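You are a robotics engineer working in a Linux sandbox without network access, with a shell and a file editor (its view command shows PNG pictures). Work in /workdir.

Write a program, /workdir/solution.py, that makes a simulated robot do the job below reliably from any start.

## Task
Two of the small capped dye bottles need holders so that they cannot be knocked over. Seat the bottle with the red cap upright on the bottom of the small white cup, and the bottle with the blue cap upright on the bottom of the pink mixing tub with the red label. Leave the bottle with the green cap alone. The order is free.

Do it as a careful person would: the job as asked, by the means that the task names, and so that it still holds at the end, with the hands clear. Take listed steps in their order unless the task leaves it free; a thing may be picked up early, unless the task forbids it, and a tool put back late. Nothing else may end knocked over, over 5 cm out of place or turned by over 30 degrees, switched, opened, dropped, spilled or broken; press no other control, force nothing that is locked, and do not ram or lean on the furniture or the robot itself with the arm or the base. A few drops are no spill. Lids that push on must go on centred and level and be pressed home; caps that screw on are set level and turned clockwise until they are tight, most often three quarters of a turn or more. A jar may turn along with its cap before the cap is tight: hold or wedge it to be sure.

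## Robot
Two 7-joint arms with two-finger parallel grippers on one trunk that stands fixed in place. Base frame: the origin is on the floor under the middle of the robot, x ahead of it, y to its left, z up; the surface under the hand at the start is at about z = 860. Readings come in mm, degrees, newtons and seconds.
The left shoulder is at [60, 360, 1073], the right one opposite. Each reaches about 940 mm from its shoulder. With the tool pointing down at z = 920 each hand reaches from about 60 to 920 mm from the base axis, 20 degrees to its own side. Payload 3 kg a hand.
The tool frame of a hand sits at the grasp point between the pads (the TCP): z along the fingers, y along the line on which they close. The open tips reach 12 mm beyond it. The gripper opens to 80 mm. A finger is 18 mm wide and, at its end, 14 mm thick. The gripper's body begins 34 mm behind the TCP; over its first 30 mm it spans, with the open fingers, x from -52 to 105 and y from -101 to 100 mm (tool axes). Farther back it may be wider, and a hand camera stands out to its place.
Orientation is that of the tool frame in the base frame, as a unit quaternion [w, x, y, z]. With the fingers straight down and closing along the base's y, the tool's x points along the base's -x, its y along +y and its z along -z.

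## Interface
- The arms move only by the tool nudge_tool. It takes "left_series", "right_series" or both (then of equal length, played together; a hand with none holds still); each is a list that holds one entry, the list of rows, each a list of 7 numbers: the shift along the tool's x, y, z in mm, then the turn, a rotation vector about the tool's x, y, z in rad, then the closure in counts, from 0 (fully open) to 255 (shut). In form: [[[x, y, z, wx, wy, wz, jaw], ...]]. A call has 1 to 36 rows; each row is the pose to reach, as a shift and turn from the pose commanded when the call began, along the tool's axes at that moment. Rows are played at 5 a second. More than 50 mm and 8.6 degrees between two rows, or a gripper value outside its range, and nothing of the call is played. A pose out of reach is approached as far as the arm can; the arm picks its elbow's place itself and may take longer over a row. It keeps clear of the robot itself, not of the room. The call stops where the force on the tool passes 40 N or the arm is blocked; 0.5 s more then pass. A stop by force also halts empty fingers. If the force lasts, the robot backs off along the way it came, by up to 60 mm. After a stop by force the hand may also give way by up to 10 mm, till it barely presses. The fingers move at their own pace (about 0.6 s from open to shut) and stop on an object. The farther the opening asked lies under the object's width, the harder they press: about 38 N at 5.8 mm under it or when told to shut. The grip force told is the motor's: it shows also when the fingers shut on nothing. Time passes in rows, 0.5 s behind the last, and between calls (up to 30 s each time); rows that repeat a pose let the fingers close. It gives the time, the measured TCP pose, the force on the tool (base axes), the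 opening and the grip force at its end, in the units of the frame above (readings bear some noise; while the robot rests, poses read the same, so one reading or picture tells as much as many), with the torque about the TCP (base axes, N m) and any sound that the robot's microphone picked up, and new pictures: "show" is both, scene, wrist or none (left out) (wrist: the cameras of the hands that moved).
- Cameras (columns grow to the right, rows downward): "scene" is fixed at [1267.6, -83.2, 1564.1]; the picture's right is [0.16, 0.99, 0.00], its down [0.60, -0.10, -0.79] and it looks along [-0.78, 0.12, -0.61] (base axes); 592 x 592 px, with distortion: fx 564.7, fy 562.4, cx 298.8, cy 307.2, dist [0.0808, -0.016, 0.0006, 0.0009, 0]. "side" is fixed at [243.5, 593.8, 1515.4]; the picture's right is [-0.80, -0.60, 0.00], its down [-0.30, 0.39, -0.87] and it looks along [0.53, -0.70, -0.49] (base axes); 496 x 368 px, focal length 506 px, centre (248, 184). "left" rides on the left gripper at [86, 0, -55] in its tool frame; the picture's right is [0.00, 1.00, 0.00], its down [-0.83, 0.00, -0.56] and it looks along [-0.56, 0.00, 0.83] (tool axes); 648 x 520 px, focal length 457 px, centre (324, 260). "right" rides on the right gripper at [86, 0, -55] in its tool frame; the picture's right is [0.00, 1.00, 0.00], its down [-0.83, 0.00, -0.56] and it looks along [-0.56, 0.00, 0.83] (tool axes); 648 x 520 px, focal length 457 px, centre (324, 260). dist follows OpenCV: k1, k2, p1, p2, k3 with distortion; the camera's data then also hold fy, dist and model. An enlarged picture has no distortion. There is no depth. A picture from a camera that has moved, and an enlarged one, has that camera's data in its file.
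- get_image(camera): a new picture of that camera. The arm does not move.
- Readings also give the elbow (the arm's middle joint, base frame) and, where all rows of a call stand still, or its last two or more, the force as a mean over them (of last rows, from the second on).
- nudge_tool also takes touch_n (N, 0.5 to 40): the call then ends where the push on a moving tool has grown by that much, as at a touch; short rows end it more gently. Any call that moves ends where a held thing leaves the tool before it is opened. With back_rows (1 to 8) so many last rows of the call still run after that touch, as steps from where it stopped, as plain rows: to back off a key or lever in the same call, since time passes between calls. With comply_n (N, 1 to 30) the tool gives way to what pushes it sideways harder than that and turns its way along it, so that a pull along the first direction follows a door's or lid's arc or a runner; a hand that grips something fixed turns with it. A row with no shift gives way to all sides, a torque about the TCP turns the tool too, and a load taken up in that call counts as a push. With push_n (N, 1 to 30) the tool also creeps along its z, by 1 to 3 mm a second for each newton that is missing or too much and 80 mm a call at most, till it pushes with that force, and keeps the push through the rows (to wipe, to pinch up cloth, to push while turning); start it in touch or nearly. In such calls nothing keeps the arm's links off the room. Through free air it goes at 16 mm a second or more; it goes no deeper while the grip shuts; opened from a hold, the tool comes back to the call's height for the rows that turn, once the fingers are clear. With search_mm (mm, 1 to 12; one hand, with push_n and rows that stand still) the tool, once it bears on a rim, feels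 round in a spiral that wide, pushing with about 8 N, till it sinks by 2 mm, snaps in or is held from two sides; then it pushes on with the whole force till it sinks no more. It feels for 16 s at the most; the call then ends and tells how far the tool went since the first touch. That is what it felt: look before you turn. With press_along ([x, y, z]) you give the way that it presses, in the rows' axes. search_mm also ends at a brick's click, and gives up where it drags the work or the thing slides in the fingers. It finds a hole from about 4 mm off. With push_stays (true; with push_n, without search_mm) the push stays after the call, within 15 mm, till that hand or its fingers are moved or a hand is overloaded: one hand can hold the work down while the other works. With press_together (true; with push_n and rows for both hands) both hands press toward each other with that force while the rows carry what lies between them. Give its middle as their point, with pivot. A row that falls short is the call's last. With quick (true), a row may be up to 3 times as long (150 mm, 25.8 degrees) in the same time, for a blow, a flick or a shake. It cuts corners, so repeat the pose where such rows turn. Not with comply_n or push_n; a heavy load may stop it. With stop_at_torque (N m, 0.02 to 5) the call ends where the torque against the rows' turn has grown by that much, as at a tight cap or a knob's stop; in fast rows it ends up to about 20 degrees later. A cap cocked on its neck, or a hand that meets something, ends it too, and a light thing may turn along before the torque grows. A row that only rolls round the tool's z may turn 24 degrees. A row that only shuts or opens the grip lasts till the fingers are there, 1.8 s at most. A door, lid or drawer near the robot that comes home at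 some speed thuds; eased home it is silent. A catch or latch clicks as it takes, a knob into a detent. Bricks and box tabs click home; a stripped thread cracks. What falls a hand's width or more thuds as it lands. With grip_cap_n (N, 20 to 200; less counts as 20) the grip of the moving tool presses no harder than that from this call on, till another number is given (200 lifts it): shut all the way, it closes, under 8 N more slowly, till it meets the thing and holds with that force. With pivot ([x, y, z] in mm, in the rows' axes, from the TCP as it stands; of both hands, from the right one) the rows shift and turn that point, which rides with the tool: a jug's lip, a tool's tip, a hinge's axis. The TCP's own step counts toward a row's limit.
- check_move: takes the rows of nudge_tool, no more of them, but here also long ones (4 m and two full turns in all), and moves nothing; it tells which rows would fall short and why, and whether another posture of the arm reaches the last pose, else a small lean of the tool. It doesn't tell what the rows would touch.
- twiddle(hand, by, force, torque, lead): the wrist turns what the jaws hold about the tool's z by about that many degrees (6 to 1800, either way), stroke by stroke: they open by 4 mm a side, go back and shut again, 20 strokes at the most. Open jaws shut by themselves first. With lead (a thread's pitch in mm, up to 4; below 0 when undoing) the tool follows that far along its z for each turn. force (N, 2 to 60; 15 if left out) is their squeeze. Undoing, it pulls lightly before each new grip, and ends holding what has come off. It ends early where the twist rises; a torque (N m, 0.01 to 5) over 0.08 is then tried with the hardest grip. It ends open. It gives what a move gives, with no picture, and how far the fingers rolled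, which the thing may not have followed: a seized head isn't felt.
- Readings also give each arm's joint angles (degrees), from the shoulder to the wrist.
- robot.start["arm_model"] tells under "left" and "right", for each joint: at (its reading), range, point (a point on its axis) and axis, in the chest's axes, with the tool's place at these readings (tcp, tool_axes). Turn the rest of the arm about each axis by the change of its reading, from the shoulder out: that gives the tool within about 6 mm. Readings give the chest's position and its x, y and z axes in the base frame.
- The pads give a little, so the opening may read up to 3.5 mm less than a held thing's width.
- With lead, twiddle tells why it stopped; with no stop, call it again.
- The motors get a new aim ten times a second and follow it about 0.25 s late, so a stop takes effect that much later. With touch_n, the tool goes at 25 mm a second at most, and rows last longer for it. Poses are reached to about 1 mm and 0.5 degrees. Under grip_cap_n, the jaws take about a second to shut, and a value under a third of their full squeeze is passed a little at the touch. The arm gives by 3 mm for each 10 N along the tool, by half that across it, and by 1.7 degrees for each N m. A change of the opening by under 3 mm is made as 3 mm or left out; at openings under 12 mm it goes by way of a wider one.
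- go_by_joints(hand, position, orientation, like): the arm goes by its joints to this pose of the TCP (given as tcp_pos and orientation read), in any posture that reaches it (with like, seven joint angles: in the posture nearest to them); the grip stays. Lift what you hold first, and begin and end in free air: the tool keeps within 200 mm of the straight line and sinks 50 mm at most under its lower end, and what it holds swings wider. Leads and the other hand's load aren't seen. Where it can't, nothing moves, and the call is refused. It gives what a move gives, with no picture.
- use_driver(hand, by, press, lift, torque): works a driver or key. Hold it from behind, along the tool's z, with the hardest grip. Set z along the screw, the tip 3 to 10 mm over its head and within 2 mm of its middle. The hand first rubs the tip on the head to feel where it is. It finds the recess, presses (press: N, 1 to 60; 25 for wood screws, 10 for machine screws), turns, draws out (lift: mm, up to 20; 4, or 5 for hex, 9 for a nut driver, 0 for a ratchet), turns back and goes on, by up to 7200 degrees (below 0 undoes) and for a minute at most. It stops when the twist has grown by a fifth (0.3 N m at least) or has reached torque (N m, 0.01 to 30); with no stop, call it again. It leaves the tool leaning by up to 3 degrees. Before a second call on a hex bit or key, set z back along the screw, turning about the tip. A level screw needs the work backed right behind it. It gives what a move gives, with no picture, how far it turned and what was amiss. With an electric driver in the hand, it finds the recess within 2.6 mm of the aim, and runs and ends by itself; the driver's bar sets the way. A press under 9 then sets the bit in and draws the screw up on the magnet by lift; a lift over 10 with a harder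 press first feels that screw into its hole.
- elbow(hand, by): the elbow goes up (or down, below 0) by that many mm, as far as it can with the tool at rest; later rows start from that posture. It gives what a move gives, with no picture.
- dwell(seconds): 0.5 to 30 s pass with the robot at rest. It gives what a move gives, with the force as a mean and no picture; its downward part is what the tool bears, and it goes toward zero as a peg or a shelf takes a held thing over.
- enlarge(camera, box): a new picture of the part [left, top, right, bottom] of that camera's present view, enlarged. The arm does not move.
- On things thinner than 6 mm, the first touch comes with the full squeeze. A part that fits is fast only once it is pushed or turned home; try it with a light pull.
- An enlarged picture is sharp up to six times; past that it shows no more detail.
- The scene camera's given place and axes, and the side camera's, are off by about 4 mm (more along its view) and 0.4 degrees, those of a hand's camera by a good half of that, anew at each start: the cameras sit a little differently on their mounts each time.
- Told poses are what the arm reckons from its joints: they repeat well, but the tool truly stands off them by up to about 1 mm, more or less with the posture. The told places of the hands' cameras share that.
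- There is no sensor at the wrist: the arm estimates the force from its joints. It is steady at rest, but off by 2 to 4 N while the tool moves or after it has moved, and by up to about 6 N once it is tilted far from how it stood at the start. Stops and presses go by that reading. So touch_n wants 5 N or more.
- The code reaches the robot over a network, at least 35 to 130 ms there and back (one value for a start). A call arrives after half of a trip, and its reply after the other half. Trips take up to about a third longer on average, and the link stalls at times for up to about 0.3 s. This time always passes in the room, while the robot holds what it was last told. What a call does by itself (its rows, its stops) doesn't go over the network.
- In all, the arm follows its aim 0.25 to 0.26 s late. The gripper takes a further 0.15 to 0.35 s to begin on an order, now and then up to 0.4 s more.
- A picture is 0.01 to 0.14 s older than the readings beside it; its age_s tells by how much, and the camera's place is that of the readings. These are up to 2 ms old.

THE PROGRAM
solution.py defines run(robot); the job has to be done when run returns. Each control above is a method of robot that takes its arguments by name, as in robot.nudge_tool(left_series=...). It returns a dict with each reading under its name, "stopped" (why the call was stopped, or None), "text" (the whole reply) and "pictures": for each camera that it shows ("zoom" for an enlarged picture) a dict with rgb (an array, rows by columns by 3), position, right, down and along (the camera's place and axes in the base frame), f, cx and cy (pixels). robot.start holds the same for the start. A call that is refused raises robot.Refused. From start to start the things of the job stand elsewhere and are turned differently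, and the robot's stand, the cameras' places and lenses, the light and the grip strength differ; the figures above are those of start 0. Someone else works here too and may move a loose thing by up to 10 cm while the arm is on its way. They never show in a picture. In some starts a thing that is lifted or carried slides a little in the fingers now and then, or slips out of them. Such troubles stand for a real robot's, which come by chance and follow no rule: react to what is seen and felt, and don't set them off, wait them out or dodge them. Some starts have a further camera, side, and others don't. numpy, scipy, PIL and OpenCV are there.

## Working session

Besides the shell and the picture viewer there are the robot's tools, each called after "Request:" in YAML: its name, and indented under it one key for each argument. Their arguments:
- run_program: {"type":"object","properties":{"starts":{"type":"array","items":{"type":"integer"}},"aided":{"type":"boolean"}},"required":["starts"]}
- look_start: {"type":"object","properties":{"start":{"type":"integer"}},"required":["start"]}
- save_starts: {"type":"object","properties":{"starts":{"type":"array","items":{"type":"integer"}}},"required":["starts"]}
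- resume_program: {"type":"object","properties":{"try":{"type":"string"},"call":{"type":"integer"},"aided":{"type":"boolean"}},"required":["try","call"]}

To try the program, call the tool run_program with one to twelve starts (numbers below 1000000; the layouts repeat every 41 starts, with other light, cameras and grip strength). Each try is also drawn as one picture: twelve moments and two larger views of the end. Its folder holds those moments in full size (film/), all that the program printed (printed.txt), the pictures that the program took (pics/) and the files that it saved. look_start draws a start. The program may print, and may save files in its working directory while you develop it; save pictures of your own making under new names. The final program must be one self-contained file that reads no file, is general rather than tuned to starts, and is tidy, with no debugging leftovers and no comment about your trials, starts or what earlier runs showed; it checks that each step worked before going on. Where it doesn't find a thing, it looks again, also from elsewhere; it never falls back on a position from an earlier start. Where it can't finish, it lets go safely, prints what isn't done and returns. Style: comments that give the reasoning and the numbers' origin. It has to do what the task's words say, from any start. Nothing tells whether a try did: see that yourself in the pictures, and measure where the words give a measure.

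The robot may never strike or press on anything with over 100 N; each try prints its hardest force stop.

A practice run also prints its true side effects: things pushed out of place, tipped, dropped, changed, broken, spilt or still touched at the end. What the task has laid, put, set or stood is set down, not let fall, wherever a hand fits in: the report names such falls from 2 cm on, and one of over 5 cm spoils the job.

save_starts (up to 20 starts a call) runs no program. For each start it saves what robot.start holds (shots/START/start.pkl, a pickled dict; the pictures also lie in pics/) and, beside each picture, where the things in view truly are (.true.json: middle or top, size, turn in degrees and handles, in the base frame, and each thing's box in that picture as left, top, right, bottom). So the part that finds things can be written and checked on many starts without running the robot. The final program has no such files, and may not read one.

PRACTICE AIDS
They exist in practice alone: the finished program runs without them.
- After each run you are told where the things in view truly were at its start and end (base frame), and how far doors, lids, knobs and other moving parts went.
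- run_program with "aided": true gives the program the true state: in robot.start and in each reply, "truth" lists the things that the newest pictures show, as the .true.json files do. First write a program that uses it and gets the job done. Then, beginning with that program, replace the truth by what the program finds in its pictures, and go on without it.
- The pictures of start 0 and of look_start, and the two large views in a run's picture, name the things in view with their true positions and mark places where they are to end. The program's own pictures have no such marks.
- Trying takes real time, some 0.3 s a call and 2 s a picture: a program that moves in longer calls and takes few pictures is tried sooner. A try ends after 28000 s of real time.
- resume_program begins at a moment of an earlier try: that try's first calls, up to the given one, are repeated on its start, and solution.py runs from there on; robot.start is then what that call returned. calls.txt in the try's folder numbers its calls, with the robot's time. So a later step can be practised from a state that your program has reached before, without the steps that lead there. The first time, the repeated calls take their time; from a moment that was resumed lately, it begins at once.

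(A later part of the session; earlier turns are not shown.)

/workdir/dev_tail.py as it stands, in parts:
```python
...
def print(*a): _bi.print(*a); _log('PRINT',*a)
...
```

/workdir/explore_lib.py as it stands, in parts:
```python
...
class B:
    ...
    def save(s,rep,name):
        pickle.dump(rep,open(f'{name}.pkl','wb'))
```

Request:
run_program:
  starts: [30,31,32,33,34,35,36,37,38,39,40]

```text
start 30: the program ran to its end; ended at 119 s after 35 calls; force stops 0; side effects: none; picture: runs/021_start30/film.png
truly, at the start (base frame, mm): cherry dye bottle middle [740.0, -16.0, 902.0], turned -63.0 degrees; mixing cup middle [663.0, 246.0, 900.0], turned 33.0 degrees; ocean dye bottle middle [635.0, -131.0, 902.0], turned -60.0 degrees; stained mixing tub middle [741.0, -347.0, 918.0], turned 89.0 degrees
truly, at the end (base frame, mm): cherry dye bottle middle [661.0, 243.0, 906.0], turned -33.0 degrees; mixing cup middle [663.0, 246.0, 900.0], turned 33.0 degrees; ocean dye bottle middle [741.0, -346.0, 906.0], turned -87.0 degrees; stained mixing tub middle [741.0, -347.0, 918.0], turned 89.0 degrees
truly, parts that move: frets drawer slides from 0 (shut) to 320 (open) mm: 0 at the start, 0 to 0 on the way, 0 at the end; bridges drawer slides from 0 (shut) to 320 (open) mm: 0 at the start, 0 to 0 on the way, 0 at the end; branding press die slides from 0 (shut) to 22 (open) mm: 0 at the start, 0 to 0 on the way, 0 at the end; branding press sliding table slides from 0 (shut) to 140 (open) mm: 0 at the start, 0 to 0 on the way, 0 at the end
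Setback with the red bottle: it slipped out of the fingers.
Both bottles stand upright in their holders.

start 31: the program ran to its end; ended at 93 s after 26 calls; force stops 0; side effects: none; picture: runs/021_start31/film.png
truly, at the start (base frame, mm): cherry dye bottle middle [784.0, 7.0, 902.0], turned 147.0 degrees; mixing cup middle [755.0, 407.0, 900.0], turned -18.0 degrees; ocean dye bottle middle [680.0, 63.0, 902.0], turned -109.0 degrees; stained mixing tub middle [651.0, -138.0, 918.0], turned -147.0 degrees; moss dye bottle middle [700.0, -270.0, 902.0], turned -90.0 degrees
truly, at the end (base frame, mm): cherry dye bottle middle [754.0, 406.0, 906.0], turned 177.0 degrees; mixing cup middle [755.0, 407.0, 900.0], turned -18.0 degrees; ocean dye bottle middle [651.0, -138.0, 906.0], turned -123.0 degrees; stained mixing tub middle [651.0, -138.0, 918.0], turned -147.0 degrees
truly, parts that move: frets drawer slides from 0 (shut) to 320 (open) mm: 0 at the start, 0 to 0 on the way, 0 at the end; bridges drawer slides from 0 (shut) to 320 (open) mm: 0 at the start, 0 to 0 on the way, 0 at the end; branding press die slides from 0 (shut) to 22 (open) mm: 0 at the start, 0 to 0 on the way, 0 at the end; branding press sliding table slides from 0 (shut) to 140 (open) mm: 0 at the start, 0 to 0 on the way, 0 at the end; knobs drawer slides from 0 (shut) to 320 (open) mm: 0 at the start, 0 to 0 on the way, 0 at the end
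Both bottles stand upright in their holders.

start 32: the program ran to its end; ended at 91 s after 26 calls; force stops 0; side effects: none; picture: runs/021_start32/film.png
truly, at the start (base frame, mm): cherry dye bottle middle [658.0, 152.0, 902.0], turned 146.0 degrees; mixing cup middle [775.0, 424.0, 900.0], turned -109.0 degrees; ocean dye bottle middle [646.0, -3.0, 902.0], turned 113.0 degrees; stained mixing tub middle [735.0, -163.0, 918.0], turned 23.0 degrees; moss dye bottle middle [650.0, -335.0, 902.0], turned -90.0 degrees; radius sanding block middle [885.0, -160.0, 875.0], turned -10.0 degrees; dry rosewood bridge middle [840.0, -340.0, 867.0], turned -93.0 degrees
truly, at the end (base frame, mm): cherry dye bottle middle [775.0, 424.0, 906.0], turned 170.0 degrees; mixing cup middle [775.0, 424.0, 900.0], turned -109.0 degrees; ocean dye bottle middle [735.0, -164.0, 906.0], turned 98.0 degrees; stained mixing tub middle [735.0, -163.0, 918.0], turned 23.0 degrees
truly, parts that move: frets drawer slides from 0 (shut) to 320 (open) mm: 0 at the start, 0 to 0 on the way, 0 at the end; bridges drawer slides from 0 (shut) to 320 (open) mm: 0 at the start, 0 to 0 on the way, 0 at the end; knobs drawer slides from 0 (shut) to 320 (open) mm: 0 at the start, 0 to 0 on the way, 0 at the end; fret press ram slides from 0 (shut) to 22 (open) mm: 0 at the start, 0 to 0 on the way, 0 at the end; fret press sliding table slides from 0 (shut) to 130 (open) mm: 0 at the start, 0 to 0 on the way, 0 at the end; branding press switch turns from 0 (shut) to 44 (open) degrees: -0 at the start, -0 to -0 on the way, -0 at the end; plates drawer slides from 0 (shut) to 320 (open) mm: 0 at the start, 0 to 0 on the way, 0 at the end
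Both bottles stand upright in their holders.

start 33: the program ran to its end; ended at 91 s after 26 calls; force stops 0; side effects: none; picture: runs/021_start33/film.png
truly, at the start (base frame, mm): cherry dye bottle middle [816.0, -81.0, 902.0], turned -22.0 degrees; mixing cup middle [798.0, 178.0, 900.0], turned -74.0 degrees; ocean dye bottle middle [638.0, -3.0, 902.0], turned 145.0 degrees; stained mixing tub middle [656.0, -346.0, 918.0], turned 128.0 degrees
truly, at the end (base frame, mm): cherry dye bottle middle [798.0, 177.0, 906.0], turned -6.0 degrees; mixing cup middle [798.0, 177.0, 900.0], turned -74.0 degrees; ocean dye bottle middle [656.0, -347.0, 906.0], turned 115.0 degrees; stained mixing tub middle [656.0, -346.0, 918.0], turned 128.0 degrees
truly, parts that move: frets drawer slides from 0 (shut) to 320 (open) mm: 0 at the start, 0 to 0 on the way, 0 at the end; bridges drawer slides from 0 (shut) to 320 (open) mm: 0 at the start, 0 to 0 on the way, 0 at the end; branding press die slides from 0 (shut) to 22 (open) mm: 0 at the start, 0 to 0 on the way, 0 at the end; branding press sliding table slides from 0 (shut) to 140 (open) mm: 0 at the start, 0 to 0 on the way, 0 at the end; nuts drawer slides from 0 (shut) to 320 (open) mm: 0 at the start, 0 to 0 on the way, 0 at the end; fret press ram slides from 0 (shut) to 22 (open) mm: 0 at the start, 0 to 0 on the way, 0 at the end; knobs drawer slides from 0 (shut) to 320 (open) mm: 0 at the start, 0 to 0 on the way, 0 at the end; branding press switch turns from 0 (shut) to 44 (open) degrees: -0 at the start, -0 to -0 on the way, -0 at the end
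Both bottles stand upright in their holders.

start 34: the program ran to its end; ended at 124 s after 40 calls; force stops 0; side effects: none; picture: runs/021_start34/film.png
truly, at the start (base frame, mm): cherry dye bottle middle [672.0, -59.0, 902.0], turned 4.0 degrees; mixing cup middle [742.0, 159.0, 900.0], turned -37.0 degrees; ocean dye bottle middle [875.0, -191.0, 902.0], turned 167.0 degrees; stained mixing tub middle [807.0, -437.0, 918.0], turned 143.0 degrees; moss dye bottle middle [750.0, -616.0, 902.0], turned -90.0 degrees
truly, at the end (base frame, mm): cherry dye bottle middle [742.0, 158.0, 906.0], turned 19.0 degrees; mixing cup middle [742.0, 159.0, 900.0], turned -38.0 degrees; ocean dye bottle middle [805.0, -436.0, 906.0], turned 156.0 degrees; stained mixing tub middle [807.0, -437.0, 918.0], turned 143.0 degrees
truly, parts that move: frets drawer slides from 0 (shut) to 320 (open) mm: 0 at the start, 0 to 0 on the way, 0 at the end; bridges drawer slides from 0 (shut) to 320 (open) mm: 0 at the start, 0 to 0 on the way, 0 at the end; nuts drawer slides from 0 (shut) to 320 (open) mm: 0 at the start, 0 to 0 on the way, 0 at the end; knobs drawer slides from 0 (shut) to 320 (open) mm: 0 at the start, 0 to 0 on the way, 0 at the end; branding press sliding table slides from 0 (shut) to 140 (open) mm: 0 at the start, 0 to 0 on the way, 0 at the end; branding press die slides from 0 (shut) to 22 (open) mm: 0 at the start, 0 to 0 on the way, 0 at the end; gauge plunger slides from 0 (shut) to 70 (open) mm: -0 at the start, -0 to -0 on the way, -0 at the end
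Setback with the blue bottle: it slipped out of the fingers.
Setback with the blue bottle: it slipped out of the fingers.
Both bottles stand upright in their holders.

start 35: the program ran to its end; ended at 90 s after 26 calls; force stops 0; side effects: none; picture: runs/021_start35/film.png
truly, at the start (base frame, mm): cherry dye bottle middle [620.0, 83.0, 902.0], turned -11.0 degrees; mixing cup middle [753.0, 217.0, 900.0], turned 83.0 degrees; ocean dye bottle middle [725.0, -281.0, 902.0], turned 158.0 degrees; stained mixing tub middle [650.0, -406.0, 918.0], turned 127.0 degrees
truly, at the end (base frame, mm): cherry dye bottle middle [753.0, 217.0, 906.0], turned 3.0 degrees; mixing cup middle [753.0, 217.0, 900.0], turned 83.0 degrees; ocean dye bottle middle [650.0, -406.0, 906.0], turned 142.0 degrees; stained mixing tub middle [650.0, -406.0, 918.0], turned 127.0 degrees
truly, parts that move: frets drawer slides from 0 (shut) to 320 (open) mm: 0 at the start, 0 to 0 on the way, 0 at the end; bridges drawer slides from 0 (shut) to 320 (open) mm: 0 at the start, 0 to 0 on the way, 0 at the end; knobs drawer slides from 0 (shut) to 320 (open) mm: 0 at the start, 0 to 0 on the way, 0 at the end; fret press sliding table slides from 0 (shut) to 130 (open) mm: 0 at the start, 0 to 0 on the way, 0 at the end; branding press switch turns from 0 (shut) to 44 (open) degrees: -0 at the start, -0 to -0 on the way, -0 at the end
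Both bottles stand upright in their holders.

start 36: the program ran to its end; ended at 93 s after 26 calls; force stops 0; side effects: none; picture: runs/021_start36/film.png
truly, at the start (base frame, mm): cherry dye bottle middle [806.0, -136.0, 902.0], turned -4.0 degrees; mixing cup middle [781.0, 181.0, 900.0], turned -115.0 degrees; ocean dye bottle middle [784.0, 81.0, 902.0], turned 46.0 degrees; stained mixing tub middle [711.0, -275.0, 918.0], turned -100.0 degrees; moss dye bottle middle [750.0, -367.0, 902.0], turned -90.0 degrees
truly, at the end (base frame, mm): cherry dye bottle middle [782.0, 182.0, 906.0], turned 26.0 degrees; mixing cup middle [780.0, 182.0, 900.0], turned -115.0 degrees; ocean dye bottle middle [709.0, -275.0, 906.0], turned 22.0 degrees; stained mixing tub middle [711.0, -275.0, 918.0], turned -100.0 degrees
truly, parts that move: frets drawer slides from 0 (shut) to 320 (open) mm: 0 at the start, 0 to 0 on the way, 0 at the end; bridges drawer slides from 0 (shut) to 320 (open) mm: 0 at the start, 0 to 0 on the way, 0 at the end; nuts drawer slides from 0 (shut) to 320 (open) mm: 0 at the start, 0 to 0 on the way, 0 at the end; knobs drawer slides from 0 (shut) to 320 (open) mm: 0 at the start, 0 to 0 on the way, 0 at the end
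Both bottles stand upright in their holders.

start 37: the program ran to its end; ended at 90 s after 26 calls; force stops 0; side effects: none; picture: runs/021_start37/film.png
truly, at the start (base frame, mm): cherry dye bottle middle [664.0, 11.0, 902.0], turned 84.0 degrees; mixing cup middle [799.0, 93.0, 900.0], turned 147.0 degrees; ocean dye bottle middle [698.0, -66.0, 902.0], turned -139.0 degrees; stained mixing tub middle [665.0, -265.0, 918.0], turned -150.0 degrees; moss dye bottle middle [700.0, -448.0, 902.0], turned -90.0 degrees
truly, at the end (base frame, mm): cherry dye bottle middle [798.0, 92.0, 906.0], turned 94.0 degrees; mixing cup middle [799.0, 92.0, 900.0], turned 147.0 degrees; ocean dye bottle middle [665.0, -266.0, 906.0], turned -154.0 degrees; stained mixing tub middle [665.0, -265.0, 918.0], turned -150.0 degrees
truly, parts that move: frets drawer slides from 0 (shut) to 320 (open) mm: 0 at the start, 0 to 0 on the way, 0 at the end; bridges drawer slides from 0 (shut) to 320 (open) mm: 0 at the start, 0 to 0 on the way, 0 at the end; branding press die slides from 0 (shut) to 22 (open) mm: 0 at the start, 0 to 0 on the way, 0 at the end; branding press switch turns from 0 (shut) to 44 (open) degrees: -0 at the start, -0 to -0 on the way, -0 at the end; branding press sliding table slides from 0 (shut) to 140 (open) mm: 0 at the start, 0 to 0 on the way, 0 at the end
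Both bottles stand upright in their holders.

start 38: the program ran to its end; ended at 121 s after 36 calls; force stops 0; side effects: none; picture: runs/021_start38/film.png
truly, at the start (base frame, mm): cherry dye bottle middle [676.0, 43.0, 902.0], turned 119.0 degrees; mixing cup middle [747.0, 420.0, 900.0], turned 130.0 degrees; ocean dye bottle middle [756.0, 175.0, 902.0], turned 11.0 degrees; stained mixing tub middle [842.0, -202.0, 918.0], turned -12.0 degrees
truly, at the end (base frame, mm): cherry dye bottle middle [746.0, 419.0, 906.0], turned 151.0 degrees; mixing cup middle [747.0, 420.0, 900.0], turned 129.0 degrees; ocean dye bottle middle [842.0, -202.0, 906.0], turned -20.0 degrees; stained mixing tub middle [842.0, -202.0, 918.0], turned -12.0 degrees
truly, parts that move: frets drawer slides from 0 (shut) to 320 (open) mm: 0 at the start, 0 to 0 on the way, 0 at the end; nuts drawer slides from 0 (shut) to 320 (open) mm: 0 at the start, 0 to 0 on the way, 0 at the end; bridges drawer slides from 0 (shut) to 320 (open) mm: 0 at the start, 0 to 0 on the way, 0 at the end; knobs drawer slides from 0 (shut) to 320 (open) mm: 0 at the start, 0 to 0 on the way, 0 at the end
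Both bottles stand upright in their holders.

start 39: the program ran to its end; ended at 109 s after 33 calls; force stops 0; side effects: none; picture: runs/021_start39/film.png
truly, at the start (base frame, mm): cherry dye bottle middle [651.0, 164.0, 902.0], turned -173.0 degrees; mixing cup middle [760.0, 314.0, 900.0], turned 111.0 degrees; ocean dye bottle middle [828.0, -86.0, 902.0], turned -92.0 degrees; stained mixing tub middle [640.0, -269.0, 918.0], turned 2.0 degrees; moss dye bottle middle [758.0, -470.0, 902.0], turned -90.0 degrees; radius sanding block middle [935.0, -260.0, 875.0], turned -10.0 degrees; dry rosewood bridge middle [890.0, -440.0, 867.0], turned -93.0 degrees
truly, at the end (base frame, mm): cherry dye bottle middle [760.0, 314.0, 906.0], turned -157.0 degrees; mixing cup middle [760.0, 314.0, 900.0], turned 111.0 degrees; ocean dye bottle middle [640.0, -271.0, 906.0], turned -100.0 degrees; stained mixing tub middle [640.0, -269.0, 918.0], turned 2.0 degrees
truly, parts that move: nuts drawer slides from 0 (shut) to 320 (open) mm: 0 at the start, 0 to 0 on the way, 0 at the end; frets drawer slides from 0 (shut) to 320 (open) mm: 0 at the start, 0 to 0 on the way, 0 at the end; knobs drawer slides from 0 (shut) to 320 (open) mm: 0 at the start, 0 to 0 on the way, 0 at the end; bridges drawer slides from 0 (shut) to 320 (open) mm: 0 at the start, 0 to 0 on the way, 0 at the end; branding press sliding table slides from 0 (shut) to 140 (open) mm: 0 at the start, 0 to 0 on the way, 0 at the end; branding press die slides from 0 (shut) to 22 (open) mm: 0 at the start, 0 to 0 on the way, 0 at the end
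Setback with the blue bottle: it slipped out of the fingers.
Both bottles stand upright in their holders.

start 40: the program ran to its end; ended at 95 s after 26 calls; force stops 0; side effects: none; picture: runs/021_start40/film.png
truly, at the start (base frame, mm): cherry dye bottle middle [695.0, 40.0, 902.0], turned 88.0 degrees; mixing cup middle [818.0, 567.0, 900.0], turned -90.0 degrees; ocean dye bottle middle [705.0, 119.0, 902.0], turned 87.0 degrees; stained mixing tub middle [791.0, -132.0, 918.0], turned 106.0 degrees; moss dye bottle middle [700.0, -246.0, 902.0], turned -90.0 degrees
truly, at the end (base frame, mm): cherry dye bottle middle [816.0, 567.0, 906.0], turned 149.0 degrees; mixing cup middle [818.0, 567.0, 900.0], turned -90.0 degrees; ocean dye bottle middle [791.0, -133.0, 906.0], turned 67.0 degrees; stained mixing tub middle [791.0, -132.0, 918.0], turned 106.0 degrees
truly, parts that move: frets drawer slides from 0 (shut) to 320 (open) mm: 0 at the start, 0 to 0 on the way, 0 at the end; bridges drawer slides from 0 (shut) to 320 (open) mm: 0 at the start, 0 to 0 on the way, 0 at the end; nuts drawer slides from 0 (shut) to 320 (open) mm: 0 at the start, 0 to 0 on the way, 0 at the end; bench scale tare button slides from 0 (shut) to 2 (open) mm: -0 at the start, -0 to -0 on the way, -0 at the end; knobs drawer slides from 0 (shut) to 320 (open) mm: 0 at the start, 0 to 0 on the way, 0 at the end
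Both bottles stand upright in their holders.
```

```bash
cd /workdir && python - <<'EOF'
from PIL import Image, ImageDraw
W=Image.new('RGB',(4*400,3*330))
for i,s in enumerate(range(30,41)):
    im=Image.open(f'runs/021_start{s}/film.png').convert('RGB').crop((120,670,520,1000))
    ImageDraw.Draw(im).text((4,4),str(s),fill=(255,255,255))
    W.paste(im,((i%4)*400,(i//4)*330))
W.save('view/final_ends.png')
EOF
cmp <(cat src/a_head.py src/b_vision.py src/c_plan.py src/d_main.py) solution.py && echo same
grep -n "^import\|^from" solution.py; grep -nEi "open\(|pickle|truth|trial|debug|todo|earlier run" solution.py; grep -n "print(" solution.py
python - <<'EOF'
import ast,re
s=open('/workdir/solution.py').read(); t=ast.parse(s)
names=[n.name for n in ast.walk(t) if isinstance(n,(ast.FunctionDef,ast.ClassDef))]+[x.id for n in t.body if isinstance(n,ast.Assign) for y in n.targets for x in ast.walk(y) if isinstance(x,ast.Name)]
print('unused:',[n for n in names if len(re.findall(r'\b'+n+r'\b',s))<2])
EOF
grep -c slipped runs/02[01]_*/printed.txt | awk -F: '{s+=$2; n+=($2>0)} END{print s" slips in "n" tries"}'; grep -c slipped runs/021_*/printed.txt | awk -F: '{s+=$2; n+=($2>0)} END{print s" slips in "n" new tries"}'
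```

```text
same
9:from collections import namedtuple
10:from contextlib import suppress
11:from itertools import product
13:import cv2
14:import numpy as np
15:from scipy.spatial.transform import Rotation
1080:                print(f"Setback with the {bottle} bottle: {setback}.")
1094:                print(f"Setback in looking round: {setback}.")
1109:            print("Both bottles stand upright in their holders.")
1112:        print(f"Not done: the {bottle} bottle isn't in the {JOBS[bottle]}; {reasons[bottle]}.")
unused: ['run']
23 slips in 9 tries
4 slips in 3 new tries
```

View /workdir/view/final_ends.png

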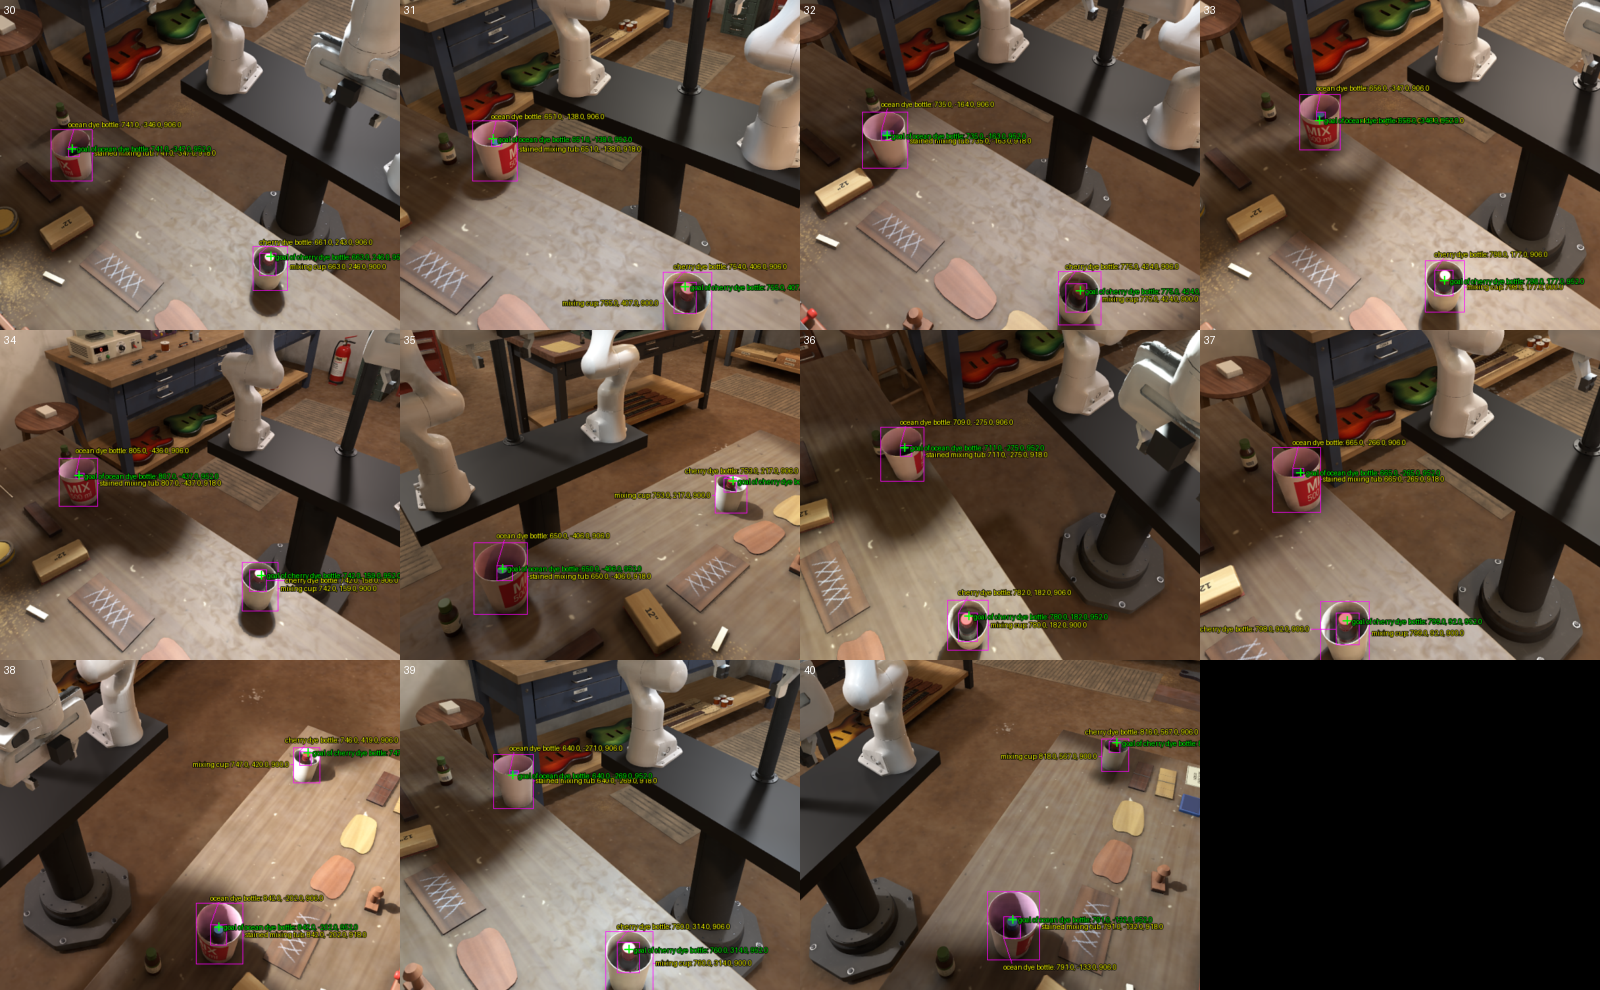

